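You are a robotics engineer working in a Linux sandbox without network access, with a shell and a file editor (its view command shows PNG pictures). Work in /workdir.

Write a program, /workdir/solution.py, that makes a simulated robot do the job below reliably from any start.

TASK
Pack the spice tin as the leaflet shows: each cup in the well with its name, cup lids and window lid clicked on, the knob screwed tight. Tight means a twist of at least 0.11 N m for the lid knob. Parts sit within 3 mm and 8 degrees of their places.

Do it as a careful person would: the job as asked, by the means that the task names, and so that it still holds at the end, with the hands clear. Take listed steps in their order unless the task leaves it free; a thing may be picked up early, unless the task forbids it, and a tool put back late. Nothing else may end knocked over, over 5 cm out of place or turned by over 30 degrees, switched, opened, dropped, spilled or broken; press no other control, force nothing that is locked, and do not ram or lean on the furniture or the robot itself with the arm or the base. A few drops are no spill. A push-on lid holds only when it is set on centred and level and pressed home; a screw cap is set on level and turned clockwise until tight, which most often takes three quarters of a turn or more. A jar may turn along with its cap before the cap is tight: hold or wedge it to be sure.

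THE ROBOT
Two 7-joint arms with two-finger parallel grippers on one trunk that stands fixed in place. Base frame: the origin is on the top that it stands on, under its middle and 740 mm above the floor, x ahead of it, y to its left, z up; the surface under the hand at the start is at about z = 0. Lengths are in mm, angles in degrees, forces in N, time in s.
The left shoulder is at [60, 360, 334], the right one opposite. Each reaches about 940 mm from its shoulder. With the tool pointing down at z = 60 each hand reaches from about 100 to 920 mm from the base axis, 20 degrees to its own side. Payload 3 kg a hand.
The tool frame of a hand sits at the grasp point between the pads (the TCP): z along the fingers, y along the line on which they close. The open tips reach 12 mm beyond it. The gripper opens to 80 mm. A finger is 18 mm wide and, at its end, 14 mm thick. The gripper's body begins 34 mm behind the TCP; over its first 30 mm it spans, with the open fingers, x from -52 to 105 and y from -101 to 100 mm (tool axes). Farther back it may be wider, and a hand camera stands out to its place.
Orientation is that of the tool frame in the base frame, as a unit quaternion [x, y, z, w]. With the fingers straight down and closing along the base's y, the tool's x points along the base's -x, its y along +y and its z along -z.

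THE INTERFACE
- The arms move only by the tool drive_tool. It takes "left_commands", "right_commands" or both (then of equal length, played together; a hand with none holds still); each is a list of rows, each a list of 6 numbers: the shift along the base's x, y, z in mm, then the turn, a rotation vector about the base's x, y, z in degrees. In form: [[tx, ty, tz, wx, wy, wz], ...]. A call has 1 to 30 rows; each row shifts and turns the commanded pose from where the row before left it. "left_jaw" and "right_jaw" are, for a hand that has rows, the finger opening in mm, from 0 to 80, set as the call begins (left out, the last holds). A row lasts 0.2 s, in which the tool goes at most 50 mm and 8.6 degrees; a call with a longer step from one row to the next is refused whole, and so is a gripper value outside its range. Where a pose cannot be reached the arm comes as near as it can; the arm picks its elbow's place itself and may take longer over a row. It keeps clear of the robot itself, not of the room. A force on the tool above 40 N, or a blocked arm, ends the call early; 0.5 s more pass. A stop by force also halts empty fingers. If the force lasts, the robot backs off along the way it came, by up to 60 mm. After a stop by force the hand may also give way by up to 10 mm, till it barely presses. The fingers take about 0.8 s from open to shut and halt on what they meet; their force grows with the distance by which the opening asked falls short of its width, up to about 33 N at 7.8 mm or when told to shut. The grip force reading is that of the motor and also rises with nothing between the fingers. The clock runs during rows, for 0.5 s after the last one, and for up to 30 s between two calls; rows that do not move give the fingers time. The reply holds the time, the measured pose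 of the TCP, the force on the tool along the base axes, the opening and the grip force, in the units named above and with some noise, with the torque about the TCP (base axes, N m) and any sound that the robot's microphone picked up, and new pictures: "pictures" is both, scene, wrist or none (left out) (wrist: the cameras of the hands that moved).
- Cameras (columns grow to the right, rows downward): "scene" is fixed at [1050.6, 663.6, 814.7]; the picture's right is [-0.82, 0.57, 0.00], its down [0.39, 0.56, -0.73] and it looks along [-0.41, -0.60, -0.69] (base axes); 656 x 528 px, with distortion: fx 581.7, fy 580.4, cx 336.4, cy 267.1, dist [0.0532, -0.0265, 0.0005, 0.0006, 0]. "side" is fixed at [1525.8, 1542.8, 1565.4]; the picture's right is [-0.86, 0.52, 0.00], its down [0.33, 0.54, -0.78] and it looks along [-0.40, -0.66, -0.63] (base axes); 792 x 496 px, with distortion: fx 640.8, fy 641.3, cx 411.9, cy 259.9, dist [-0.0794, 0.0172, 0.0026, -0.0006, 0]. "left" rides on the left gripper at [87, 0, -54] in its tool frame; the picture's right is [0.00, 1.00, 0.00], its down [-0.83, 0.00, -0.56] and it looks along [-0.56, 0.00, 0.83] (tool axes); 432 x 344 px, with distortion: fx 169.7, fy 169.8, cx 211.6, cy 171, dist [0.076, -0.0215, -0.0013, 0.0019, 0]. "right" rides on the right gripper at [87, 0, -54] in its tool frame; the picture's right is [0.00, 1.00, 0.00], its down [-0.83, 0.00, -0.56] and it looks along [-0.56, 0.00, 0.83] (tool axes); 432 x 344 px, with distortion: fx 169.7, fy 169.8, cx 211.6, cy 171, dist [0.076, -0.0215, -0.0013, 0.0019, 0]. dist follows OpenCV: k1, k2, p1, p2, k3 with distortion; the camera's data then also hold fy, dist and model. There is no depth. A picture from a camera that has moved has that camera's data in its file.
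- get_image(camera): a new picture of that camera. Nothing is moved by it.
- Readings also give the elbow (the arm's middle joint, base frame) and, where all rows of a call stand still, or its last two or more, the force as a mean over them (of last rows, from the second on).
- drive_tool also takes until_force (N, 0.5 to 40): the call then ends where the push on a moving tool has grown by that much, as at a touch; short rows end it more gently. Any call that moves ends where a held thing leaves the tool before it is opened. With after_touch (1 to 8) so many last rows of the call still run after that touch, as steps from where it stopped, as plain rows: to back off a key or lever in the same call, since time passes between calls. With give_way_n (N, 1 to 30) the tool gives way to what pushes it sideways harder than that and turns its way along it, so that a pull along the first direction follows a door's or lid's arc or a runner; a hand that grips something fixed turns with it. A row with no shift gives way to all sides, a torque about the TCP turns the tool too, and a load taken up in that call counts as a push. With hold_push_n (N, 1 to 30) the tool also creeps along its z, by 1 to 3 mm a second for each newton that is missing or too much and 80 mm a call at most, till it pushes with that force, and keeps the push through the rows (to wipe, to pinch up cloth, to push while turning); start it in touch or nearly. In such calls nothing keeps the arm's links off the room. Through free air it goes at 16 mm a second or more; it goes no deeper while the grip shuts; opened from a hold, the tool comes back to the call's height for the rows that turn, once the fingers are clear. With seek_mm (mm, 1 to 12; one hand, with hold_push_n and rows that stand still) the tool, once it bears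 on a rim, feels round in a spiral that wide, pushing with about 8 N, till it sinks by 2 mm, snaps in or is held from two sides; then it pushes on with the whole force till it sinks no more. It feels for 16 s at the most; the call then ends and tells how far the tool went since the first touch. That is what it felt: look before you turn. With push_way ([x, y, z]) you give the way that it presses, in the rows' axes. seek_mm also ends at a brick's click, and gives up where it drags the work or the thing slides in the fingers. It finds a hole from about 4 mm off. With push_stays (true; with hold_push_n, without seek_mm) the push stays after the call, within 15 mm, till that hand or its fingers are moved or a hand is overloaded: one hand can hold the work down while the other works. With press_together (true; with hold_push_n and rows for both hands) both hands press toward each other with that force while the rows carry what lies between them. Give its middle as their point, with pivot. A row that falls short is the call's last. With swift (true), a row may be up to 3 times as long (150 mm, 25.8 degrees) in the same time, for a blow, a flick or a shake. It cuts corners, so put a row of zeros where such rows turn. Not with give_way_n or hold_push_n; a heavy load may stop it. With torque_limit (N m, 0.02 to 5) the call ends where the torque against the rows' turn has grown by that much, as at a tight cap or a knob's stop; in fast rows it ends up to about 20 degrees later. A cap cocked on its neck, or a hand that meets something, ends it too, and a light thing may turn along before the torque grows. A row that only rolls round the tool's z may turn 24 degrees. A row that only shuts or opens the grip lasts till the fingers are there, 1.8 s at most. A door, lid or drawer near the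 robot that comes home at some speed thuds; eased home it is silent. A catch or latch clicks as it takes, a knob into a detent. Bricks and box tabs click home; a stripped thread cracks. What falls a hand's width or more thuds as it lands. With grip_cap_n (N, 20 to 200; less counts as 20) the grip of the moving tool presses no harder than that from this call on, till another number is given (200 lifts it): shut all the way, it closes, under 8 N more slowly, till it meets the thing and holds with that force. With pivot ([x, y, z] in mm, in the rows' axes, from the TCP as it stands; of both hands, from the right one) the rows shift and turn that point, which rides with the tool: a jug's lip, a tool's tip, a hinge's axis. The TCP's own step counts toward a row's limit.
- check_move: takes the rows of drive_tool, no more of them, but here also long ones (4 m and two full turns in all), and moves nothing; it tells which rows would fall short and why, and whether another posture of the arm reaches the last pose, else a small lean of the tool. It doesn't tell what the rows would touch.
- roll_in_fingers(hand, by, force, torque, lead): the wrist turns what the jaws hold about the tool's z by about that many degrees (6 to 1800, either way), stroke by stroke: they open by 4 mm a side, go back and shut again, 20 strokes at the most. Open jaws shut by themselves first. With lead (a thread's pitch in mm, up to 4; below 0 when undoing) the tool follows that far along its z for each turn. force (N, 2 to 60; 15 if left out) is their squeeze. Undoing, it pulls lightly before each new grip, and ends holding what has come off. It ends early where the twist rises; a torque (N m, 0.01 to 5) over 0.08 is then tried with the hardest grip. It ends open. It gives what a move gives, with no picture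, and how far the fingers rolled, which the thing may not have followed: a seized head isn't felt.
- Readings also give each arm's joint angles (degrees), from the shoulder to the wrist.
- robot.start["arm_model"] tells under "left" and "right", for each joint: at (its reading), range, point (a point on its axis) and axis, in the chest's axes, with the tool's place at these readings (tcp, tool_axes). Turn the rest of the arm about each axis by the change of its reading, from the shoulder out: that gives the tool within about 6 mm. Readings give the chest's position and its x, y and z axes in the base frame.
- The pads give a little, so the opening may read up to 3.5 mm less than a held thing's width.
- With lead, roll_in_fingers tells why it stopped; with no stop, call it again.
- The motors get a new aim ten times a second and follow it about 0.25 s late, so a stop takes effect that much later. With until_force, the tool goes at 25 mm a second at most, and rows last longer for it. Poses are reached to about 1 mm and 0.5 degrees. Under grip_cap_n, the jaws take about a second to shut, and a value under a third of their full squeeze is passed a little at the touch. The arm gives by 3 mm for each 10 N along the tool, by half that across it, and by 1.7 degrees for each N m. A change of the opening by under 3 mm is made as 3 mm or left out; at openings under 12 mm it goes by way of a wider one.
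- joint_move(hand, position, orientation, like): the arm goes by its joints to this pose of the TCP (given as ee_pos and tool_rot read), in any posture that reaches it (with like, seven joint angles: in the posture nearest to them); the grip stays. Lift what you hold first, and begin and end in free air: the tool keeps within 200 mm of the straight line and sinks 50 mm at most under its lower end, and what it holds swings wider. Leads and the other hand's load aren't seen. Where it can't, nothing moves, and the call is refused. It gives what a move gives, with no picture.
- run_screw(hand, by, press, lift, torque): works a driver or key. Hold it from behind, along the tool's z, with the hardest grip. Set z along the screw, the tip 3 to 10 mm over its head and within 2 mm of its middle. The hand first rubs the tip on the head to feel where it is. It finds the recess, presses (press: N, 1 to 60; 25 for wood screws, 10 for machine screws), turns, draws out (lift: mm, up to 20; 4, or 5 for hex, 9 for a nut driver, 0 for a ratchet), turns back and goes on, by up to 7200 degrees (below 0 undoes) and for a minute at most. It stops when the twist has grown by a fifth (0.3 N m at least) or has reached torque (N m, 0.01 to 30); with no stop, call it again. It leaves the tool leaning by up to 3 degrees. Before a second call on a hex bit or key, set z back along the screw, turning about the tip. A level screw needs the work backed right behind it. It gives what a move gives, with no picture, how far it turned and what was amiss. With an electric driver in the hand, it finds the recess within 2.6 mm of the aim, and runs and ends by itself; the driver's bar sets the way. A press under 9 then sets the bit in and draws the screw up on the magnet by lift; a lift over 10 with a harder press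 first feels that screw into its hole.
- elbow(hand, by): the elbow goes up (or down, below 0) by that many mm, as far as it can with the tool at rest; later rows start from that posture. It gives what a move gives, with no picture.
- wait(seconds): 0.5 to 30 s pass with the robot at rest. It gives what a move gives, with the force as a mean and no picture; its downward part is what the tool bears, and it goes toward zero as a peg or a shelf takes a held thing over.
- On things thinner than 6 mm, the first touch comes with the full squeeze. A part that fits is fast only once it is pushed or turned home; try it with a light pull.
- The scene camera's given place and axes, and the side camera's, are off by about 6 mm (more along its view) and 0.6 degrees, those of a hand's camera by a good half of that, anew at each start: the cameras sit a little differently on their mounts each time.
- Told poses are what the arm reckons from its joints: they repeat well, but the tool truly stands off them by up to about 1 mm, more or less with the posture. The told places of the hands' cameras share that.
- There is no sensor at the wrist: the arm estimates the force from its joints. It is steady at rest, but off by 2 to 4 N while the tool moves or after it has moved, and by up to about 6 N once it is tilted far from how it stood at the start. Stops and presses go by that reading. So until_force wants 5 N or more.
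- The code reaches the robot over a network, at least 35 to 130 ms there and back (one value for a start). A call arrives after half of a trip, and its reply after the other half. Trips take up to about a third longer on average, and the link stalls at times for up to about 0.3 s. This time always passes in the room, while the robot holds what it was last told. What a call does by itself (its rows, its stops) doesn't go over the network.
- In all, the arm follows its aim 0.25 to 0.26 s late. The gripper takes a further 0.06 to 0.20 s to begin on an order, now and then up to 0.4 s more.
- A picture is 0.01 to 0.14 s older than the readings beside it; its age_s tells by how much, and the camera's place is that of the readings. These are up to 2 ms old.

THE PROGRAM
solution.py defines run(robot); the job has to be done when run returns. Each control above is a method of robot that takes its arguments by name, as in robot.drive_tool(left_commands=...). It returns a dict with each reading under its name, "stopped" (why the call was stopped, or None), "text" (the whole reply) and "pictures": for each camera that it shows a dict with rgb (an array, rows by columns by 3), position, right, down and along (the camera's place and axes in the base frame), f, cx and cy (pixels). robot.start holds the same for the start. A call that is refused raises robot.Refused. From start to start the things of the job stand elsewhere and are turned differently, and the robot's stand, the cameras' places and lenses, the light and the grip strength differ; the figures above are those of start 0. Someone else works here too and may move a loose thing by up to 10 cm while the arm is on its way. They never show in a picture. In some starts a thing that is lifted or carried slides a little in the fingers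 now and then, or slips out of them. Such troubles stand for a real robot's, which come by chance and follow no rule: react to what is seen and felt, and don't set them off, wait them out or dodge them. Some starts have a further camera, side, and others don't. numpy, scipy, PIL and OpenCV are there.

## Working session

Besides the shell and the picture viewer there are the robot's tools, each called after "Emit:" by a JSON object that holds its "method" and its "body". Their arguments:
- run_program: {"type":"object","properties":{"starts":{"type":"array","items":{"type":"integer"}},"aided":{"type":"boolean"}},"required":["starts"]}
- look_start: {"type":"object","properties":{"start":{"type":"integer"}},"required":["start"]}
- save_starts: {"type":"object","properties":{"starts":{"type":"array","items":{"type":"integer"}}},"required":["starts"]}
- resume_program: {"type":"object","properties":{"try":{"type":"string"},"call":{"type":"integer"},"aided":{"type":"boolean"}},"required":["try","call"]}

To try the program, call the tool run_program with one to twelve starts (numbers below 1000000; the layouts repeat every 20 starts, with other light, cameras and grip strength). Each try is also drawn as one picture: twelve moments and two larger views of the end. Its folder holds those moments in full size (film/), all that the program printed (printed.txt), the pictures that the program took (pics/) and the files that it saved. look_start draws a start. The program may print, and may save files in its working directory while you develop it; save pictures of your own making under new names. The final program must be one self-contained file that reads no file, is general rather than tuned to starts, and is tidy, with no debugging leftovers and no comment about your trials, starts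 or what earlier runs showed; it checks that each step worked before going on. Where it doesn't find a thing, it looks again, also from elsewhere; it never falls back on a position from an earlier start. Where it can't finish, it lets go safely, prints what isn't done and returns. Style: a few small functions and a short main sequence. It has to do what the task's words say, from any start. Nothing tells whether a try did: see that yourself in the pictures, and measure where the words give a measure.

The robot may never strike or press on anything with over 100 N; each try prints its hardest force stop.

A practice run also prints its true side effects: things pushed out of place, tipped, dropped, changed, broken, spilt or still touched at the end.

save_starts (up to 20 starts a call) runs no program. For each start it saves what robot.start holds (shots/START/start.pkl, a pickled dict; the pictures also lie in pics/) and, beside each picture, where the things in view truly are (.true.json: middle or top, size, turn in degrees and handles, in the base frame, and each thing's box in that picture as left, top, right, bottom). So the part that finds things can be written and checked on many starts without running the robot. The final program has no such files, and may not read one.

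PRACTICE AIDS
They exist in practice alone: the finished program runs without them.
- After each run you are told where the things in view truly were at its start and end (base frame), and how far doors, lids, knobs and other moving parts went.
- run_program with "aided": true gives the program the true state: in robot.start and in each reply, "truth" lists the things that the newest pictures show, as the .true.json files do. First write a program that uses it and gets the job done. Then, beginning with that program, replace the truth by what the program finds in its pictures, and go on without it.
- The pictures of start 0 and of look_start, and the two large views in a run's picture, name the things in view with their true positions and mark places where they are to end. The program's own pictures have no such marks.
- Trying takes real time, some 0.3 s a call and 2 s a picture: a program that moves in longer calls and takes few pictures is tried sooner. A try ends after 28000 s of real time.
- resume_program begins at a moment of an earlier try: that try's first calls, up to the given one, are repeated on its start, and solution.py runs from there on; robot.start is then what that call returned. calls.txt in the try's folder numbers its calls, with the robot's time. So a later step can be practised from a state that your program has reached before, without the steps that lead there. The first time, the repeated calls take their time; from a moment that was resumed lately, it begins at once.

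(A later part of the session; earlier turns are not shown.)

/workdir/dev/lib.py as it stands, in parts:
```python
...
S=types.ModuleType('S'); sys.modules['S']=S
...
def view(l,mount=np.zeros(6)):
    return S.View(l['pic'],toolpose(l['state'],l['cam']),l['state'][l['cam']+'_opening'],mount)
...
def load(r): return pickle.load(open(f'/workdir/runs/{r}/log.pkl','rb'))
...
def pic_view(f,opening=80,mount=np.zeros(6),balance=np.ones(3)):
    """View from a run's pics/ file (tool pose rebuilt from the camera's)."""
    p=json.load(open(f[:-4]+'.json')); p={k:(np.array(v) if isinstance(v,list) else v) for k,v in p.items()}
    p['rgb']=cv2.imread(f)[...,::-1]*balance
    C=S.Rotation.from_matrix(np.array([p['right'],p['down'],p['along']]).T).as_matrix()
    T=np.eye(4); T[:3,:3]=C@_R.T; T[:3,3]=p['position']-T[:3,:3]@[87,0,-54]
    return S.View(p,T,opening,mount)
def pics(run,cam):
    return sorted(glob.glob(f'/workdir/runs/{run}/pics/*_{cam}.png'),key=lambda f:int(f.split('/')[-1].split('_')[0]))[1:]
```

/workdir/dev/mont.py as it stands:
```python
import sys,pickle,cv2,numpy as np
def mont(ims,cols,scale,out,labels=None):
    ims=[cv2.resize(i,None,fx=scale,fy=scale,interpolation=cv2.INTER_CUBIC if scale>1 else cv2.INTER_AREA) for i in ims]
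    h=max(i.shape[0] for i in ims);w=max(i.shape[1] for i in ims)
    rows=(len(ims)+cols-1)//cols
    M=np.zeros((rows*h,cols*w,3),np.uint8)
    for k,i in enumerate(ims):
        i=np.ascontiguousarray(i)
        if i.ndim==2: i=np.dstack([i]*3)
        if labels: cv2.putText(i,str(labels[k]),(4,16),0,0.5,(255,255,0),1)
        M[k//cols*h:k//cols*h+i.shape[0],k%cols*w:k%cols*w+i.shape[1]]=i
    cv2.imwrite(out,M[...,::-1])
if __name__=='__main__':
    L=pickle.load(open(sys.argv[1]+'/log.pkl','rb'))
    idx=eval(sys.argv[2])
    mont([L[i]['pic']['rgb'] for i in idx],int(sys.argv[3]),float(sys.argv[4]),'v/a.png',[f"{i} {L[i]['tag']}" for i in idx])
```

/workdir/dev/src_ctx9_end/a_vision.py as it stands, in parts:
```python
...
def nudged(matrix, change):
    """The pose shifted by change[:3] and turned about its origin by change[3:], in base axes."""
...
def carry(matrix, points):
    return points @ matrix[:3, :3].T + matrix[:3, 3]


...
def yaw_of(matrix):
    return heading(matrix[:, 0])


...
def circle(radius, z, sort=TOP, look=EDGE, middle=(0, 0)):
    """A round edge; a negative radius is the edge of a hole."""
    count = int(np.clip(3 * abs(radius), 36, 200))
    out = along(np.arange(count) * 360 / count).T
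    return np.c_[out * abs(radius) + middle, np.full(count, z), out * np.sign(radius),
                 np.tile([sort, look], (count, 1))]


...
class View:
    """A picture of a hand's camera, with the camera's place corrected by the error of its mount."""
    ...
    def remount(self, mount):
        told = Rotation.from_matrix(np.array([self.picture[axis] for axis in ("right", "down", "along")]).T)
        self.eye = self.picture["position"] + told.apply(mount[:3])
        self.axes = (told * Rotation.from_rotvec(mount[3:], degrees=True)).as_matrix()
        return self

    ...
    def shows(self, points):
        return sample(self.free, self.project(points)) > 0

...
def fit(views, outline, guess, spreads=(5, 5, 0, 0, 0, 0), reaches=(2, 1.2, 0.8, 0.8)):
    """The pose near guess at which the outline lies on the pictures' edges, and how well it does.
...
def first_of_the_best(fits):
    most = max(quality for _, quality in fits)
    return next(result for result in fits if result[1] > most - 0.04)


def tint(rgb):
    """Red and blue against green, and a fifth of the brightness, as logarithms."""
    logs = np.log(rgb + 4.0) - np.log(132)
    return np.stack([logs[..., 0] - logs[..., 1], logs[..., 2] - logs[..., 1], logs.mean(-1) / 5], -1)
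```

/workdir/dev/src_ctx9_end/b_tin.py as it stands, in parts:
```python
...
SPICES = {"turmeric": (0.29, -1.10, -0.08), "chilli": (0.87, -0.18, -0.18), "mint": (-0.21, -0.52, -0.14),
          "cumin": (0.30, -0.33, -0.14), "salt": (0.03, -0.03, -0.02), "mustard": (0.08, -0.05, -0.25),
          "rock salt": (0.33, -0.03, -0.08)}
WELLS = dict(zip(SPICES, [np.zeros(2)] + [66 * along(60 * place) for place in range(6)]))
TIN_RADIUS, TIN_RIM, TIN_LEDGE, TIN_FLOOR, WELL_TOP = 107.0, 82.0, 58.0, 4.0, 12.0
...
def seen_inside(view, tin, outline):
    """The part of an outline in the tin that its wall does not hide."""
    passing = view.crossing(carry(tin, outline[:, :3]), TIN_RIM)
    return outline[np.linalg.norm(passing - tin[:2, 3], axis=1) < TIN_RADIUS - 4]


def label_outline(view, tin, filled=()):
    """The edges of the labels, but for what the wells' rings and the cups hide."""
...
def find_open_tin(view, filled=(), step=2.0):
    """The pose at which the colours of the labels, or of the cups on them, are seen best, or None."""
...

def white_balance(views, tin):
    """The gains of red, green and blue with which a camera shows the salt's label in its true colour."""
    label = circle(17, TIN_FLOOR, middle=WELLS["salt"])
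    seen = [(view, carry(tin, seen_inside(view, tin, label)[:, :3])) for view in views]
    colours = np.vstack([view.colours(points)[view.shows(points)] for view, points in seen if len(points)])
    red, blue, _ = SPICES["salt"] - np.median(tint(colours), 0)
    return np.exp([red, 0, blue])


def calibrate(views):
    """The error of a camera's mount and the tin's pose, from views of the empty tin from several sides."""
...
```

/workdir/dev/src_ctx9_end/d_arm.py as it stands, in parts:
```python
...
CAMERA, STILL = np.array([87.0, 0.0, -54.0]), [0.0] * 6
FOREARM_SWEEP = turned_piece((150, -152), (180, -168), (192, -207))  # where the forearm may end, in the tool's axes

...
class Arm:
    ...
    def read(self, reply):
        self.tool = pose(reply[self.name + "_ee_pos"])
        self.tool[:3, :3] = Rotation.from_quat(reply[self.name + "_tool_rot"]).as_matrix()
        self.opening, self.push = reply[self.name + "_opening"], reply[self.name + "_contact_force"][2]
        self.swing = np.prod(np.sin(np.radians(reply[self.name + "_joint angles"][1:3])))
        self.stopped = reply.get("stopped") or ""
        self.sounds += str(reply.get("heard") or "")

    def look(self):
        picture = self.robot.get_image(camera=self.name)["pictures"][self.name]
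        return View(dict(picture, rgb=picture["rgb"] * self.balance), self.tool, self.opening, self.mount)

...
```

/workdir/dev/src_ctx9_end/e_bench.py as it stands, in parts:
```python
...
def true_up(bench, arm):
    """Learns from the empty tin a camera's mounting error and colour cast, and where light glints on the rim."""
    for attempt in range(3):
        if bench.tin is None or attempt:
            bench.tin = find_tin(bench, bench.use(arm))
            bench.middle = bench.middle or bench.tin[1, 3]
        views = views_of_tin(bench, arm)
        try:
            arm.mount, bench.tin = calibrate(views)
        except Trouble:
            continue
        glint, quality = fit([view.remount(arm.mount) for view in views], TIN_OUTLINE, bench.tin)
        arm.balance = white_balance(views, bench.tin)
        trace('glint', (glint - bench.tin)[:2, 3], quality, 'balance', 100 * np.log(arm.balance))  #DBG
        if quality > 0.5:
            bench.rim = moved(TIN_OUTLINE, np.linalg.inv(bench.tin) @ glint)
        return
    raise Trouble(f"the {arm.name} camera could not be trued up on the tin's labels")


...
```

```bash
cd /workdir && cat > dev/t99.py <<'E'
from lib import *
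for bal in (np.exp([-0.14,0,0.09]),):
  for f in pics('053_start99','right')[:5]:
    v=pic_view(f,balance=bal)
    tin=S.find_open_tin(v)
    ray=(v.eye-tin[:3,3])/v.eye[2]
    g=[S.nudged(tin,ray*r) for r in (0,-4.5,4.5,-9,9)]
    fits=[S.fit([v],S.label_outline(v,tin),x,(5,5,4,0,0,4),(2,1.5,1,1)) for x in g]
    print(f[-14:],tin[:2,3],round(S.yaw_of(tin)),[round(float(q),2) for _,q in fits],S.first_of_the_best(fits)[0][:3,3],round(v.grain,2))
E
python3 dev/t99.py; df -h /workdir | tail -1; nproc
```

```text
/038_right.png [506.16 -41.31] 96 [0.92, 0.92, 0.62, 0.92, 0.65] [506.48 -39.93  -1.82] 1.87
/041_right.png [503.36 -42.75] 96 [0.86, 0.86, 0.66, 0.85, 0.64] [505.31 -41.72  -2.56] 1.84
/043_right.png [504.54 -43.67] 96 [0.89, 0.89, 0.62, 0.9, 0.53] [505.41 -42.84  -2.15] 1.89
/046_right.png [507.61 -42.93] 96 [0.9, 0.9, 0.62, 0.9, 0.63] [507.66 -42.45  -2.74] 1.87
/048_right.png [507.1 -43.1] 96 [0.96, 0.96, 0.55, 0.96, 0.59] [508.01 -41.28  -1.97] 1.7
/dev/vda        252G  4.4G   77G   6% /
2
```

Emit:
{"method": "save_starts", "body": {"starts": [1020,1021,1022,1023,1024,1025,1026,1027,1028,1029,1030,1031,1032,1033,1034,1035,1036,1037,1038,1039]}}

```text
shots/1020: start.pkl, pics/000_scene.true.json, pics/000_right.true.json, pics/000_left.true.json, pics/000_side.true.json
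shots/1021: start.pkl, pics/000_scene.true.json, pics/000_right.true.json, pics/000_left.true.json, pics/000_side.true.json
shots/1022: start.pkl, pics/000_scene.true.json, pics/000_right.true.json, pics/000_left.true.json, pics/000_side.true.json
shots/1023: start.pkl, pics/000_scene.true.json, pics/000_right.true.json, pics/000_left.true.json, pics/000_side.true.json
shots/1024: start.pkl, pics/000_scene.true.json, pics/000_right.true.json, pics/000_left.true.json, pics/000_side.true.json
shots/1025: start.pkl, pics/000_scene.true.json, pics/000_right.true.json, pics/000_left.true.json, pics/000_side.true.json
shots/1026: start.pkl, pics/000_scene.true.json, pics/000_right.true.json, pics/000_left.true.json, pics/000_side.true.json
shots/1027: start.pkl, pics/000_scene.true.json, pics/000_right.true.json, pics/000_left.true.json, pics/000_side.true.json
shots/1028: start.pkl, pics/000_scene.true.json, pics/000_right.true.json, pics/000_left.true.json, pics/000_side.true.json
shots/1029: start.pkl, pics/000_scene.true.json, pics/000_right.true.json, pics/000_left.true.json, pics/000_side.true.json
shots/1030: start.pkl, pics/000_scene.true.json, pics/000_right.true.json, pics/000_left.true.json, pics/000_side.true.json
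shots/1031: start.pkl, pics/000_scene.true.json, pics/000_right.true.json, pics/000_left.true.json, pics/000_side.true.json
shots/1032: start.pkl, pics/000_scene.true.json, pics/000_right.true.json, pics/000_left.true.json, pics/000_side.true.json
shots/1033: start.pkl, pics/000_scene.true.json, pics/000_right.true.json, pics/000_left.true.json, pics/000_side.true.json
shots/1034: start.pkl, pics/000_scene.true.json, pics/000_right.true.json, pics/000_left.true.json, pics/000_side.true.json
shots/1035: start.pkl, pics/000_scene.true.json, pics/000_right.true.json, pics/000_left.true.json, pics/000_side.true.json
shots/1036: start.pkl, pics/000_scene.true.json, pics/000_right.true.json, pics/000_left.true.json, pics/000_side.true.json
shots/1037: start.pkl, pics/000_scene.true.json, pics/000_right.true.json, pics/000_left.true.json, pics/000_side.true.json
shots/1038: start.pkl, pics/000_scene.true.json, pics/000_right.true.json, pics/000_left.true.json, pics/000_side.true.json
shots/1039: start.pkl, pics/000_scene.true.json, pics/000_right.true.json, pics/000_left.true.json, pics/000_side.true.json
```

Emit:
{"method": "save_starts", "body": {"starts": [1040,1041,1042,1043,1044,1045,1046,1047,1048,1049,1050,1051,1052,1053,1054,1055,1056,1057,1058,1059]}}

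```text
shots/1040: start.pkl, pics/000_scene.true.json, pics/000_right.true.json, pics/000_left.true.json, pics/000_side.true.json
shots/1041: start.pkl, pics/000_scene.true.json, pics/000_right.true.json, pics/000_left.true.json, pics/000_side.true.json
shots/1042: start.pkl, pics/000_scene.true.json, pics/000_right.true.json, pics/000_left.true.json, pics/000_side.true.json
shots/1043: start.pkl, pics/000_scene.true.json, pics/000_right.true.json, pics/000_left.true.json, pics/000_side.true.json
shots/1044: start.pkl, pics/000_scene.true.json, pics/000_right.true.json, pics/000_left.true.json, pics/000_side.true.json
shots/1045: start.pkl, pics/000_scene.true.json, pics/000_right.true.json, pics/000_left.true.json, pics/000_side.true.json
shots/1046: start.pkl, pics/000_scene.true.json, pics/000_right.true.json, pics/000_left.true.json, pics/000_side.true.json
shots/1047: start.pkl, pics/000_scene.true.json, pics/000_right.true.json, pics/000_left.true.json, pics/000_side.true.json
shots/1048: start.pkl, pics/000_scene.true.json, pics/000_right.true.json, pics/000_left.true.json, pics/000_side.true.json
shots/1049: start.pkl, pics/000_scene.true.json, pics/000_right.true.json, pics/000_left.true.json, pics/000_side.true.json
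shots/1050: start.pkl, pics/000_scene.true.json, pics/000_right.true.json, pics/000_left.true.json, pics/000_side.true.json
shots/1051: start.pkl, pics/000_scene.true.json, pics/000_right.true.json, pics/000_left.true.json, pics/000_side.true.json
shots/1052: start.pkl, pics/000_scene.true.json, pics/000_right.true.json, pics/000_left.true.json, pics/000_side.true.json
shots/1053: start.pkl, pics/000_scene.true.json, pics/000_right.true.json, pics/000_left.true.json, pics/000_side.true.json
shots/1054: start.pkl, pics/000_scene.true.json, pics/000_right.true.json, pics/000_left.true.json, pics/000_side.true.json
shots/1055: start.pkl, pics/000_scene.true.json, pics/000_right.true.json, pics/000_left.true.json, pics/000_side.true.json
shots/1056: start.pkl, pics/000_scene.true.json, pics/000_right.true.json, pics/000_left.true.json, pics/000_side.true.json
shots/1057: start.pkl, pics/000_scene.true.json, pics/000_right.true.json, pics/000_left.true.json, pics/000_side.true.json
shots/1058: start.pkl, pics/000_scene.true.json, pics/000_right.true.json, pics/000_left.true.json, pics/000_side.true.json
shots/1059: start.pkl, pics/000_scene.true.json, pics/000_right.true.json, pics/000_left.true.json, pics/000_side.true.json
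```

Emit:
{"method": "save_starts", "body": {"starts": [1060,1061,1062,1063,1064,1065,1066,1067,1068,1069,1070,1071,1072,1073,1074,1075,1076,1077,1078,1079]}}

```text
shots/1060: start.pkl, pics/000_scene.true.json, pics/000_right.true.json, pics/000_left.true.json, pics/000_side.true.json
shots/1061: start.pkl, pics/000_scene.true.json, pics/000_right.true.json, pics/000_left.true.json, pics/000_side.true.json
shots/1062: start.pkl, pics/000_scene.true.json, pics/000_right.true.json, pics/000_left.true.json, pics/000_side.true.json
shots/1063: start.pkl, pics/000_scene.true.json, pics/000_right.true.json, pics/000_left.true.json, pics/000_side.true.json
shots/1064: start.pkl, pics/000_scene.true.json, pics/000_right.true.json, pics/000_left.true.json, pics/000_side.true.json
shots/1065: start.pkl, pics/000_scene.true.json, pics/000_right.true.json, pics/000_left.true.json, pics/000_side.true.json
shots/1066: start.pkl, pics/000_scene.true.json, pics/000_right.true.json, pics/000_left.true.json, pics/000_side.true.json
shots/1067: start.pkl, pics/000_scene.true.json, pics/000_right.true.json, pics/000_left.true.json, pics/000_side.true.json
shots/1068: start.pkl, pics/000_scene.true.json, pics/000_right.true.json, pics/000_left.true.json, pics/000_side.true.json
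shots/1069: start.pkl, pics/000_scene.true.json, pics/000_right.true.json, pics/000_left.true.json, pics/000_side.true.json
shots/1070: start.pkl, pics/000_scene.true.json, pics/000_right.true.json, pics/000_left.true.json, pics/000_side.true.json
shots/1071: start.pkl, pics/000_scene.true.json, pics/000_right.true.json, pics/000_left.true.json, pics/000_side.true.json
shots/1072: start.pkl, pics/000_scene.true.json, pics/000_right.true.json, pics/000_left.true.json, pics/000_side.true.json
shots/1073: start.pkl, pics/000_scene.true.json, pics/000_right.true.json, pics/000_left.true.json, pics/000_side.true.json
shots/1074: start.pkl, pics/000_scene.true.json, pics/000_right.true.json, pics/000_left.true.json, pics/000_side.true.json
shots/1075: start.pkl, pics/000_scene.true.json, pics/000_right.true.json, pics/000_left.true.json, pics/000_side.true.json
shots/1076: start.pkl, pics/000_scene.true.json, pics/000_right.true.json, pics/000_left.true.json, pics/000_side.true.json
shots/1077: start.pkl, pics/000_scene.true.json, pics/000_right.true.json, pics/000_left.true.json, pics/000_side.true.json
shots/1078: start.pkl, pics/000_scene.true.json, pics/000_right.true.json, pics/000_left.true.json, pics/000_side.true.json
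shots/1079: start.pkl, pics/000_scene.true.json, pics/000_right.true.json, pics/000_left.true.json, pics/000_side.true.json
```

Emit:
{"method": "save_starts", "body": {"starts": [1080,1081,1082,1083,1084,1085,1086,1087,1088,1089,1090,1091,1092,1093,1094,1095,1096,1097,1098,1099]}}

```text
shots/1080: start.pkl, pics/000_scene.true.json, pics/000_right.true.json, pics/000_left.true.json, pics/000_side.true.json
shots/1081: start.pkl, pics/000_scene.true.json, pics/000_right.true.json, pics/000_left.true.json, pics/000_side.true.json
shots/1082: start.pkl, pics/000_scene.true.json, pics/000_right.true.json, pics/000_left.true.json, pics/000_side.true.json
shots/1083: start.pkl, pics/000_scene.true.json, pics/000_right.true.json, pics/000_left.true.json, pics/000_side.true.json
shots/1084: start.pkl, pics/000_scene.true.json, pics/000_right.true.json, pics/000_left.true.json, pics/000_side.true.json
shots/1085: start.pkl, pics/000_scene.true.json, pics/000_right.true.json, pics/000_left.true.json, pics/000_side.true.json
shots/1086: start.pkl, pics/000_scene.true.json, pics/000_right.true.json, pics/000_left.true.json, pics/000_side.true.json
shots/1087: start.pkl, pics/000_scene.true.json, pics/000_right.true.json, pics/000_left.true.json, pics/000_side.true.json
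shots/1088: start.pkl, pics/000_scene.true.json, pics/000_right.true.json, pics/000_left.true.json, pics/000_side.true.json
shots/1089: start.pkl, pics/000_scene.true.json, pics/000_right.true.json, pics/000_left.true.json, pics/000_side.true.json
shots/1090: start.pkl, pics/000_scene.true.json, pics/000_right.true.json, pics/000_left.true.json, pics/000_side.true.json
shots/1091: start.pkl, pics/000_scene.true.json, pics/000_right.true.json, pics/000_left.true.json, pics/000_side.true.json
shots/1092: start.pkl, pics/000_scene.true.json, pics/000_right.true.json, pics/000_left.true.json, pics/000_side.true.json
shots/1093: start.pkl, pics/000_scene.true.json, pics/000_right.true.json, pics/000_left.true.json, pics/000_side.true.json
shots/1094: start.pkl, pics/000_scene.true.json, pics/000_right.true.json, pics/000_left.true.json, pics/000_side.true.json
shots/1095: start.pkl, pics/000_scene.true.json, pics/000_right.true.json, pics/000_left.true.json, pics/000_side.true.json
shots/1096: start.pkl, pics/000_scene.true.json, pics/000_right.true.json, pics/000_left.true.json, pics/000_side.true.json
shots/1097: start.pkl, pics/000_scene.true.json, pics/000_right.true.json, pics/000_left.true.json, pics/000_side.true.json
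shots/1098: start.pkl, pics/000_scene.true.json, pics/000_right.true.json, pics/000_left.true.json, pics/000_side.true.json
shots/1099: start.pkl, pics/000_scene.true.json, pics/000_right.true.json, pics/000_left.true.json, pics/000_side.true.json
```

```bash
cd /workdir && cat > dev/cast.py <<'E'
from lib import *
import os
dirs={d.split('/')[-1]:d for d in glob.glob('/workdir/shots/*')}
for r in sorted(glob.glob('/workdir/runs/*start*')):
    if os.path.exists(r+'/pics/000_left.png'): dirs[r.split('start')[1]]=r
rows=[]
for s,d in dirs.items():
    for cam in ('left','right'):
        f=f'{d}/pics/000_{cam}.png'
        v=pic_view(f); im=v.rgb
        t=np.median(S.tint(im[-25:,100:330]).reshape(-1,3),0)
        g=im.mean(2)
        def grad(sig):
            b=cv2.GaussianBlur(g,(0,0),sig); return np.hypot(cv2.Sobel(b,-1,1,0),cv2.Sobel(b,-1,0,1))
        a,b=grad(0.5),grad(2.0); m=b>np.percentile(b,98)
        sharp=np.percentile(a[m]/b[m],85)
        rows.append((s,cam,np.r_[t[:2],5*t[2],np.median(g),v.grain,sharp,(im.max(2)>250).mean()*100,v.lens[0]]))
T=np.array([t for *_,t in rows]); names='red blue body median grain sharp clip f'.split()
print(len(T)); 
for k,n in enumerate(names):
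    o=np.argsort(T[:,k]); print(n,T[:,k].mean().round(2),T[:,k].std().round(3),[(rows[i][0]+rows[i][1][0],round(float(T[i,k]),2)) for i in o[[0,1,2,3,-4,-3,-2,-1]]])
for n,x in (('r-b',T[:,0]-T[:,1]),('r+b',T[:,0]+T[:,1]),('grain/med',T[:,4]/T[:,3]*100)):
    o=np.argsort(x); print(n,x.mean().round(2),x.std().round(3),[(rows[i][0]+rows[i][1][0],round(float(x[i]),2)) for i in o[[0,1,2,3,-4,-3,-2,-1]]])
E
python3 dev/cast.py
```

```text
296
red 0.02 0.027 [('1084r', -0.06), ('1009l', -0.05), ('1088l', -0.05), ('1004r', -0.04), ('83r', 0.08), ('1094l', 0.08), ('1058r', 0.09), ('99r', 0.16)]
blue -0.04 0.03 [('99r', -0.13), ('1048r', -0.12), ('1027l', -0.11), ('1059r', -0.1), ('13l', 0.03), ('1009l', 0.03), ('1050l', 0.03), ('73r', 0.09)]
body -0.09 0.127 [('1001r', -0.48), ('1048r', -0.44), ('87r', -0.37), ('1046r', -0.36), ('1059r', 0.22), ('1085l', 0.27), ('67l', 0.27), ('1072l', 0.28)]
median 106.31 12.014 [('1086r', 76.33), ('1065r', 78.33), ('1048r', 79.67), ('1001r', 80.67), ('1059r', 137.67), ('83r', 138.33), ('1051l', 139.33), ('1088l', 141.0)]
grain 1.61 0.319 [('1048r', 0.98), ('1015l', 1.09), ('1004l', 1.1), ('1082r', 1.12), ('89r', 2.32), ('11r', 2.34), ('1087r', 2.37), ('83r', 2.46)]
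sharp 2.57 0.261 [('1075l', 1.9), ('1021r', 1.91), ('95l', 1.96), ('1096r', 1.99), ('1041r', 3.15), ('86r', 3.15), ('1018l', 3.17), ('83l', 3.3)]
clip 0.27 0.302 [('98r', 0.0), ('3l', 0.0), ('1024r', 0.0), ('5l', 0.0), ('1088l', 1.16), ('1059r', 1.21), ('1028r', 1.23), ('83r', 1.86)]
f 169.7 0.0 [('1096l', 169.7), ('1096r', 169.7), ('3l', 169.7), ('3r', 169.7), ('98l', 169.7), ('98r', 169.7), ('99l', 169.7), ('99r', 169.7)]
r-b 0.06 0.052 [('73r', -0.1), ('1009l', -0.08), ('1084r', -0.07), ('1020l', -0.06), ('1027l', 0.18), ('1058r', 0.18), ('1059r', 0.18), ('99r', 0.28)]
r+b -0.02 0.023 [('1000l', -0.08), ('1014r', -0.08), ('1083r', -0.08), ('1048r', -0.07), ('14l', 0.03), ('64l', 0.06), ('1050l', 0.06), ('73r', 0.08)]
grain/med 1.53 0.346 [('1023l', 0.9), ('1050l', 0.97), ('68l', 0.98), ('1058l', 0.98), ('89r', 2.45), ('1096r', 2.45), ('1065r', 2.47), ('9r', 2.63)]
```

```bash
cd /workdir && cat > dev/cast2.py <<'E'
from lib import *
import os,pickle
sets=[]
for r in sorted(glob.glob('/workdir/runs/*start*')):
    if not os.path.exists(r+'/pics/000_left.png'): continue
    r=r.split('/')[-1]
    for cam,sl in (('left',slice(1,6)),('right',slice(0,5))):
        fs=pics(r,cam)[sl]
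        b0=np.median(S.tint(pic_view(f'/workdir/runs/{r}/pics/000_{cam}.png').rgb[-25:,100:330]).reshape(-1,3),0)[:2]
        bal=np.exp([0.02-b0[0],0,-0.04-b0[1]])
        vs=[pic_view(f,balance=bal) for f in fs]
        body=np.array([np.median(S.tint(v.rgb[-25:,100:330]).reshape(-1,3),0)[:2] for v in vs])
        grey=np.array([np.median(S.tint(v.rgb).reshape(-1,3),0)[:2] for v in vs])
        try:
            m,tin=S.calibrate(vs)
            w=np.log(S.white_balance([v.remount(m) for v in vs],tin))[[0,2]]
        except S.Trouble as e: m=tin=None; w=e
        print(r,cam,'start body',b0,'residual',w,'body sd',body.std(0),'grey',np.median(grey,0),flush=True)
        sets.append((r,cam,fs,bal,m,tin))
pickle.dump(sets,open('/workdir/dev/calsets.pkl','wb'))
E
time python3 dev/cast2.py
```

```text
050_start61 left start body [ 0.04 -0.03] residual [0.01 0.02] body sd [0.01 0.02] grey [ 0.01 -0.04]
050_start61 right start body [ 0.02 -0.03] residual [-0.01  0.02] body sd [0.01 0.02] grey [ 0.03 -0.04]
050_start62 left start body [-0.02 -0.02] residual [-0. -0.] body sd [0.05 0.02] grey [ 0.02 -0.02]
050_start62 right start body [-0.02 -0.01] residual [-0.    0.01] body sd [0.01 0.02] grey [ 0.02 -0.03]
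050_start64 left start body [0.05 0.01] residual [0.   0.02] body sd [0.01 0.02] grey [ 0.02 -0.05]
050_start64 right start body [ 0.03 -0.02] residual [-0.    0.01] body sd [0.01 0.02] grey [ 0.03 -0.03]
050_start67 left start body [ 0.03 -0.07] residual [-0.01 -0.01] body sd [0.06 0.04] grey [ 0.03 -0.02]
050_start67 right start body [ 0.03 -0.04] residual [-0.01  0.02] body sd [0.01 0.02] grey [ 0.03 -0.04]
050_start68 left start body [ 0.01 -0.04] residual [-0.01  0.02] body sd [0.01 0.02] grey [ 0.03 -0.05]
050_start68 right start body [ 0.03 -0.04] residual [0.01 0.  ] body sd [0.01 0.02] grey [ 0.01 -0.02]
050_start69 left start body [ 0.02 -0.04] residual [0.01 0.01] body sd [0.01 0.02] grey [ 0.02 -0.04]
050_start69 right start body [-0.03  0.  ] residual [-0.  0.] body sd [0.01 0.02] grey [ 0.03 -0.03]
050_start71 left start body [ 0.   -0.01] residual [-0.    0.02] body sd [0.   0.02] grey [ 0.03 -0.05]
050_start71 right start body [ 0.04 -0.05] residual [-0.01 -0.  ] body sd [0.01 0.02] grey [ 0.03 -0.03]
050_start73 left start body [ 0.06 -0.09] residual [-0.   -0.01] body sd [0.06 0.06] grey [ 0.03 -0.02]
050_start73 right start body [-0.01  0.09] residual [-0.01  0.01] body sd [0.01 0.02] grey [ 0.03 -0.04]
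051_start80 left start body [ 0.03 -0.07] residual [-0.01 -0.01] body sd [0.05 0.04] grey [ 0.03 -0.02]
051_start80 right start body [ 0.02 -0.02] residual [0.   0.02] body sd [0.01 0.02] grey [ 0.02 -0.04]
051_start81 left start body [ 0.02 -0.04] residual [0.   0.01] body sd [0.01 0.02] grey [ 0.02 -0.04]
051_start81 right start body [ 0.01 -0.06] residual [-0.01 -0.  ] body sd [0.03 0.01] grey [ 0.04 -0.03]
051_start82 left start body [ 0.05 -0.03] residual [0.   0.02] body sd [0.   0.02] grey [ 0.02 -0.04]
051_start82 right start body [ 0.03 -0.08] residual [-0.01  0.01] body sd [0.   0.02] grey [ 0.03 -0.04]
051_start83 left start body [-0.02 -0.01] residual [-0.    0.02] body sd [0.01 0.02] grey [ 0.03 -0.05]
051_start83 right start body [ 0.08 -0.08] residual [-0.01 -0.01] body sd [0.04 0.04] grey [ 0.03 -0.02]
051_start84 left start body [ 0.03 -0.07] residual [-0.01  0.01] body sd [0.02 0.02] grey [ 0.04 -0.04]
051_start84 right start body [ 0.05 -0.06] residual [-0.    0.01] body sd [0.01 0.02] grey [ 0.03 -0.04]
051_start85 left start body [ 0.04 -0.03] residual [0.   0.01] body sd [0.   0.02] grey [ 0.02 -0.04]
051_start85 right start body [ 0.05 -0.08] residual [-0.01 -0.01] body sd [0.04 0.05] grey [ 0.04 -0.03]
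051_start86 left start body [ 0.02 -0.01] residual [0.01 0.01] body sd [0.   0.02] grey [ 0.02 -0.04]
051_start86 right start body [-0.01 -0.01] residual [-0.    0.02] body sd [0.01 0.02] grey [ 0.03 -0.04]
051_start87 left start body [ 0.02 -0.05] residual [0.   0.01] body sd [0.   0.02] grey [ 0.02 -0.04]
051_start87 right start body [ 0.03 -0.1 ] residual [-0.   -0.02] body sd [0.05 0.05] grey [ 0.03 -0.02]
051_start88 left start body [ 0.02 -0.04] residual [-0.01  0.02] body sd [0.01 0.02] grey [ 0.03 -0.04]
051_start88 right start body [ 0.03 -0.05] residual [-0.01  0.02] body sd [0.01 0.02] grey [ 0.03 -0.04]
051_start89 left start body [ 0.01 -0.04] residual [-0.01  0.02] body sd [0.01 0.02] grey [ 0.03 -0.04]
051_start89 right start body [ 0.05 -0.07] residual [0.   0.01] body sd [0.01 0.02] grey [ 0.03 -0.04]
052_start82 left start body [ 0.05 -0.03] residual [0.   0.02] body sd [0.   0.02] grey [ 0.02 -0.04]
052_start82 right start body [ 0.03 -0.08] residual [-0.01  0.01] body sd [0.   0.02] grey [ 0.03 -0.04]
053_start90 left start body [ 0.08 -0.1 ] residual [-0.   -0.01] body sd [0.06 0.06] grey [ 0.03 -0.02]
053_start90 right start body [-0.02 -0.01] residual [-0.01  0.02] body sd [0.01 0.02] grey [ 0.03 -0.04]
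053_start91 left start body [-0.03 -0.01] residual [-0.01  0.  ] body sd [0.03 0.02] grey [ 0.03 -0.03]
053_start91 right start body [-0.03  0.  ] residual [-0.01  0.01] body sd [0.01 0.02] grey [ 0.03 -0.03]
053_start92 left start body [ 0.04 -0.09] residual [-0.02  0.02] body sd [0.05 0.02] grey [ 0.04 -0.03]
053_start92 right start body [ 0.03 -0.07] residual [-0.01  0.01] body sd [0.05 0.05] grey [ 0.03 -0.03]
053_start93 left start body [ 0.04 -0.05] residual [-0.    0.03] body sd [0.   0.02] grey [ 0.03 -0.06]
053_start93 right start body [ 0.04 -0.07] residual [-0.    0.02] body sd [0.01 0.02] grey [ 0.03 -0.04]
053_start94 left start body [-0.01 -0.01] residual [-0.    0.02] body sd [0.   0.02] grey [ 0.03 -0.05]
053_start94 right start body [ 0.02 -0.02] residual [0.   0.01] body sd [0.01 0.03] grey [ 0.02 -0.04]
053_start95 left start body [ 0.05 -0.08] residual [-0. -0.] body sd [0.05 0.03] grey [ 0.03 -0.03]
053_start95 right start body [-0.04  0.01] residual [-0.01  0.01] body sd [0.01 0.02] grey [ 0.03 -0.03]
053_start96 left start body [-0.01 -0.06] residual [-0.01 -0.01] body sd [0.06 0.05] grey [ 0.03 -0.02]
053_start96 right start body [ 0.03 -0.1 ] residual [-0.01 -0.01] body sd [0.03 0.02] grey [ 0.04 -0.03]
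053_start97 left start body [ 0.03 -0.05] residual [-0.01  0.  ] body sd [0.04 0.02] grey [ 0.02 -0.02]
053_start97 right start body [ 0.03 -0.08] residual [-0.01 -0.  ] body sd [0.04 0.04] grey [ 0.03 -0.03]
053_start98 left start body [-0.01 -0.03] residual [-0.   -0.01] body sd [0.06 0.05] grey [ 0.02 -0.02]
053_start98 right start body [ 0.01 -0.02] residual [-0.    0.01] body sd [0.01 0.02] grey [ 0.03 -0.04]
053_start99 left start body [ 0.01 -0.03] residual [0.01 0.02] body sd [0.   0.02] grey [ 0.01 -0.05]
053_start99 right start body [ 0.16 -0.13] residual [0.   0.01] body sd [0.01 0.03] grey [ 0.03 -0.04]
real	3m32.313s
user	3m32.348s
sys	0m1.642s
```

```bash
cd /workdir && cat dev/wrap.py && python3 - <<'E'
def sub(p,a,b):
    s=open(p).read(); assert s.count(a)==1,(p,a,s.count(a)); open(p,'w').write(s.replace(a,b))
sub('src/b_tin.py','''def white_balance(views, tin):
    """The gains of red, green and blue with which a camera shows the salt's label in its true colour."""
    label = circle(17, TIN_FLOOR, middle=WELLS["salt"])
    seen = [(view, carry(tin, seen_inside(view, tin, label)[:, :3])) for view in views]
    colours = np.vstack([view.colours(points)[view.shows(points)] for view, points in seen if len(points)])
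    red, blue, _ = SPICES["salt"] - np.median(tint(colours), 0)
    return np.exp([red, 0, blue])
''','''def salt_label_colours(views, tin):
    label = circle(17, TIN_FLOOR, middle=WELLS["salt"])
    seen = [(view, carry(tin, seen_inside(view, tin, label)[:, :3])) for view in views]
    return np.vstack([view.colours(points)[view.shows(points)] for view, points in seen if len(points)])


def white_balance(colours):
    """The gains of red, green and blue with which these colours of something white look like salt."""
    red, blue, _ = SPICES["salt"] - np.median(tint(colours).reshape(-1, 3), 0)
    return np.exp([red, 0, blue])
''')
sub('src/e_bench.py','''    for attempt in range(3):
        if bench.tin is None or attempt:''','''    arm.balance *= white_balance(arm.look().rgb[GRIPPER_BODY])
    for attempt in range(3):
        if bench.tin is None or attempt:''')
sub('src/e_bench.py','''        arm.balance = white_balance(views, bench.tin)''','''        arm.balance *= white_balance(salt_label_colours(views, bench.tin))''')
sub('src/d_arm.py','''FOREARM_SWEEP =''','''GRIPPER_BODY = np.s_[-25:, 100:-100]  # where each picture of a hand's camera shows the white gripper
FOREARM_SWEEP =''')
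E
./build.sh
```

```text
# ======== development wrapper
import pickle as _pk, time as _tm, traceback as _tb
np.set_printoptions(suppress=True, linewidth=200, precision=1, legacy='1.25')
_LOG, _STATE = [], dict(n=0, t=0.0, pic=0, last={}, bench=None)
_OUT = open('trace.txt', 'w')
def trace(*a):
    head = f"[{_STATE['n']} p{_STATE['pic'] - 1} {_STATE['t']:.0f}s]"
    print(head, *a, file=_OUT, flush=True)
    if a[0].strip().isupper(): print(head, *a)
def report(thing):
    tr = _LOG[-1]['truth'] or []
    same = [t for t in tr if (t['name'] == thing.name + ' cup' if thing.kind is CUP else t['name'].endswith(thing.kind.name) or (thing.kind is KNOB and 'knob' in t['name']))]
    same.sort(key=lambda t: np.hypot(*(t['centre'][:2] - thing.pose[:2, 3])))
    trace('FELL', [(t['name'], t['centre'], t['tilt'], t['foot_top_z']) for t in same[:1]], 'tin', _STATE['bench'].tin[:2, 3])
class _Proxy:
    def __init__(s, r): s.r = r; s.start = r.start; s.Refused = r.Refused; _STATE['last'].update(r.start)
    def __getattr__(s, name):
        def call(**kw):
            rep = getattr(s.r, name)(**kw); _STATE['n'] += 1
            _STATE['last'].update({k: v for k, v in rep.items() if k != 'pictures'}); _STATE['t'] = _STATE['last']['time']
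            if name == 'get_image':
                cam = kw['camera']; b = _STATE['bench']; arm = b and getattr(b, cam, None)
                _LOG.append(dict(cam=cam, n=_STATE['n'], pic=rep['pictures'][cam], truth=rep.get('truth'), state={k: v for k, v in _STATE['last'].items() if k not in ('pictures', 'arm_model', 'truth', 'text')},
                                 mount=arm and arm.mount.copy(), held=arm and arm.held and arm.held.kind.name, grip=arm and arm.grip, tin=b and b.tin, packed=b and {k: v.pose for k, v in b.packed.items()}, tag=''))
                _STATE['pic'] += 1
            elif rep.get('stopped') and not any(k in rep['stopped'] for k in ('as much as was asked', 'left the tool', 'rose to the torque')): trace('STOP', rep['stopped'][:150], rep.get('stops so far'))
            if rep.get('heard') and rep['heard'] not in ('snap', 'thud'): trace('HEARD', rep['heard'])
            return rep
        return call
_run, _init = run, Bench.__init__
def _init2(self, robot): _init(self, robot); _STATE['bench'] = self
Bench.__init__ = _init2
def run(robot):
    try: _run(_Proxy(robot))
    except Exception: _tb.print_exc(); raise
    finally: _pk.dump(_LOG, open('log.pkl', 'wb')); trace('END', len(_STATE['bench'].packed), _STATE['last'].get('stops so far') or '')
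1880 solution.py
```

```bash
cd /workdir && cat > dev/cast3.py <<'E'
from lib import *
import pickle,sys
sets=pickle.load(open('/workdir/dev/calsets.pkl','rb'))
part=int(sys.argv[1]); rng=np.random.default_rng(part)
def spoil(v,gain,blur,noise):
    im=v.rgb*gain
    if blur: im=cv2.GaussianBlur(im,(0,0),blur)
    im=np.clip(im+rng.normal(0,noise,im.shape),0,255)
    return S.View(dict(v.picture,rgb=im),v.tool,80,np.zeros(6))
for r,cam,fs,bal,m,tin in sets[part::2]:
    c=rng.choice([-0.04,0.04],2); b=rng.choice([-0.3,0.3]); blur=rng.choice([0,0.7]); noise=rng.choice([0,4])
    vs=[spoil(pic_view(f,balance=bal),np.exp([c[0]+b,b,c[1]+b]),blur,noise) for f in fs]
    n=[]
    S.trace=lambda *a:n.append(a[-2:])
    try:
        m2,t2=S.calibrate(vs); print(r,cam,c,b,blur,noise,'ok',round(float(n[0][0]),2),n[0][1],np.abs(m2-m)[:3].max().round(2),flush=True)
    except S.Trouble as e: print(r,cam,c,b,blur,noise,'FAIL',e,flush=True)
E
(python3 dev/cast3.py 0 > /tmp/c0 & python3 dev/cast3.py 1 > /tmp/c1; wait); cat /tmp/c0 /tmp/c1
```

```text
050_start61 left [0.04 0.04] 0.3 0.0 0 ok 0.91 5 0.01
050_start62 left [-0.04 -0.04] 0.3 0.0 4 ok 0.87 5 0.08
050_start64 left [ 0.04 -0.04] 0.3 0.0 0 ok 0.89 5 0.02
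050_start67 left [0.04 0.04] -0.3 0.0 0 ok 0.86 5 0.01
050_start68 left [-0.04 -0.04] 0.3 0.0 4 ok 0.84 5 0.04
050_start69 left [-0.04 -0.04] 0.3 0.0 4 ok 0.87 5 0.02
050_start71 left [-0.04  0.04] 0.3 0.0 0 ok 0.91 5 0.01
050_start73 left [-0.04  0.04] 0.3 0.7 0 ok 0.82 5 0.12
051_start80 left [0.04 0.04] -0.3 0.0 0 ok 0.94 5 0.0
051_start81 left [0.04 0.04] -0.3 0.7 0 ok 0.85 5 0.13
051_start82 left [-0.04  0.04] -0.3 0.7 0 ok 0.88 5 0.11
051_start83 left [ 0.04 -0.04] 0.3 0.7 0 ok 0.88 5 0.1
051_start84 left [-0.04  0.04] 0.3 0.7 0 ok 0.85 5 0.09
051_start85 left [-0.04  0.04] 0.3 0.7 0 ok 0.91 5 0.16
051_start86 left [-0.04 -0.04] 0.3 0.7 0 ok 0.73 5 0.18
051_start87 left [ 0.04 -0.04] -0.3 0.7 4 ok 0.78 4 0.31
051_start88 left [ 0.04 -0.04] 0.3 0.0 0 ok 0.81 5 0.0
051_start89 left [ 0.04 -0.04] -0.3 0.7 0 ok 0.83 5 0.17
052_start82 left [-0.04  0.04] 0.3 0.7 0 ok 0.88 5 0.13
053_start90 left [-0.04  0.04] 0.3 0.0 0 ok 0.93 5 0.01
053_start91 left [-0.04 -0.04] 0.3 0.7 0 ok 0.87 5 0.13
053_start92 left [-0.04 -0.04] -0.3 0.0 4 ok 0.75 4 0.33
053_start93 left [ 0.04 -0.04] 0.3 0.0 0 ok 0.86 5 0.01
053_start94 left [0.04 0.04] -0.3 0.7 4 ok 0.81 5 0.14
053_start95 left [-0.04 -0.04] -0.3 0.7 4 ok 0.73 3 0.44
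053_start96 left [ 0.04 -0.04] 0.3 0.0 4 ok 0.87 4 0.21
053_start97 left [-0.04 -0.04] -0.3 0.7 4 ok 0.75 5 0.24
053_start98 left [ 0.04 -0.04] -0.3 0.7 0 ok 0.8 5 0.08
053_start99 left [0.04 0.04] 0.3 0.7 0 ok 0.87 5 0.14
050_start61 right [-0.04  0.04] 0.3 0.7 0 ok 0.9 5 0.13
050_start62 right [-0.04 -0.04] -0.3 0.0 4 ok 0.77 4 0.29
050_start64 right [ 0.04 -0.04] 0.3 0.7 4 ok 0.84 5 0.15
050_start67 right [ 0.04 -0.04] -0.3 0.7 4 ok 0.78 3 0.73
050_start68 right [ 0.04 -0.04] -0.3 0.7 4 ok 0.81 4 0.32
050_start69 right [ 0.04 -0.04] 0.3 0.0 4 ok 0.84 5 0.03
050_start71 right [ 0.04 -0.04] -0.3 0.0 0 ok 0.9 5 0.02
050_start73 right [0.04 0.04] -0.3 0.0 0 ok 0.92 5 0.01
051_start80 right [-0.04  0.04] -0.3 0.7 4 ok 0.78 5 0.15
051_start81 right [-0.04  0.04] -0.3 0.0 0 ok 0.9 5 0.01
051_start82 right [0.04 0.04] 0.3 0.7 4 ok 0.84 5 0.17
051_start83 right [-0.04 -0.04] 0.3 0.7 0 ok 0.88 5 0.11
051_start84 right [0.04 0.04] 0.3 0.0 0 ok 0.91 5 0.0
051_start85 right [ 0.04 -0.04] 0.3 0.0 0 ok 0.9 4 0.22
051_start86 right [-0.04  0.04] 0.3 0.0 0 ok 0.92 5 0.01
051_start87 right [ 0.04 -0.04] 0.3 0.0 0 ok 0.83 5 0.02
051_start88 right [-0.04  0.04] 0.3 0.0 4 ok 0.89 5 0.43
051_start89 right [ 0.04 -0.04] 0.3 0.0 0 ok 0.88 5 0.02
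052_start82 right [-0.04 -0.04] 0.3 0.0 4 ok 0.87 5 0.07
053_start90 right [-0.04 -0.04] -0.3 0.7 4 ok 0.81 4 0.2
053_start91 right [-0.04  0.04] 0.3 0.7 0 ok 0.88 5 0.24
053_start92 right [-0.04 -0.04] 0.3 0.7 0 ok 0.75 5 0.17
053_start93 right [0.04 0.04] 0.3 0.0 0 ok 0.9 5 0.01
053_start94 right [0.04 0.04] 0.3 0.7 4 ok 0.86 4 0.67
053_start95 right [-0.04 -0.04] -0.3 0.0 4 ok 0.83 5 0.05
053_start96 right [-0.04 -0.04] 0.3 0.7 4 ok 0.83 5 0.15
053_start97 right [-0.04 -0.04] 0.3 0.7 4 ok 0.87 5 0.07
053_start98 right [ 0.04 -0.04] 0.3 0.7 0 ok 0.88 5 0.12
053_start99 right [ 0.04 -0.04] -0.3 0.0 0 ok 0.9 3 0.57
```

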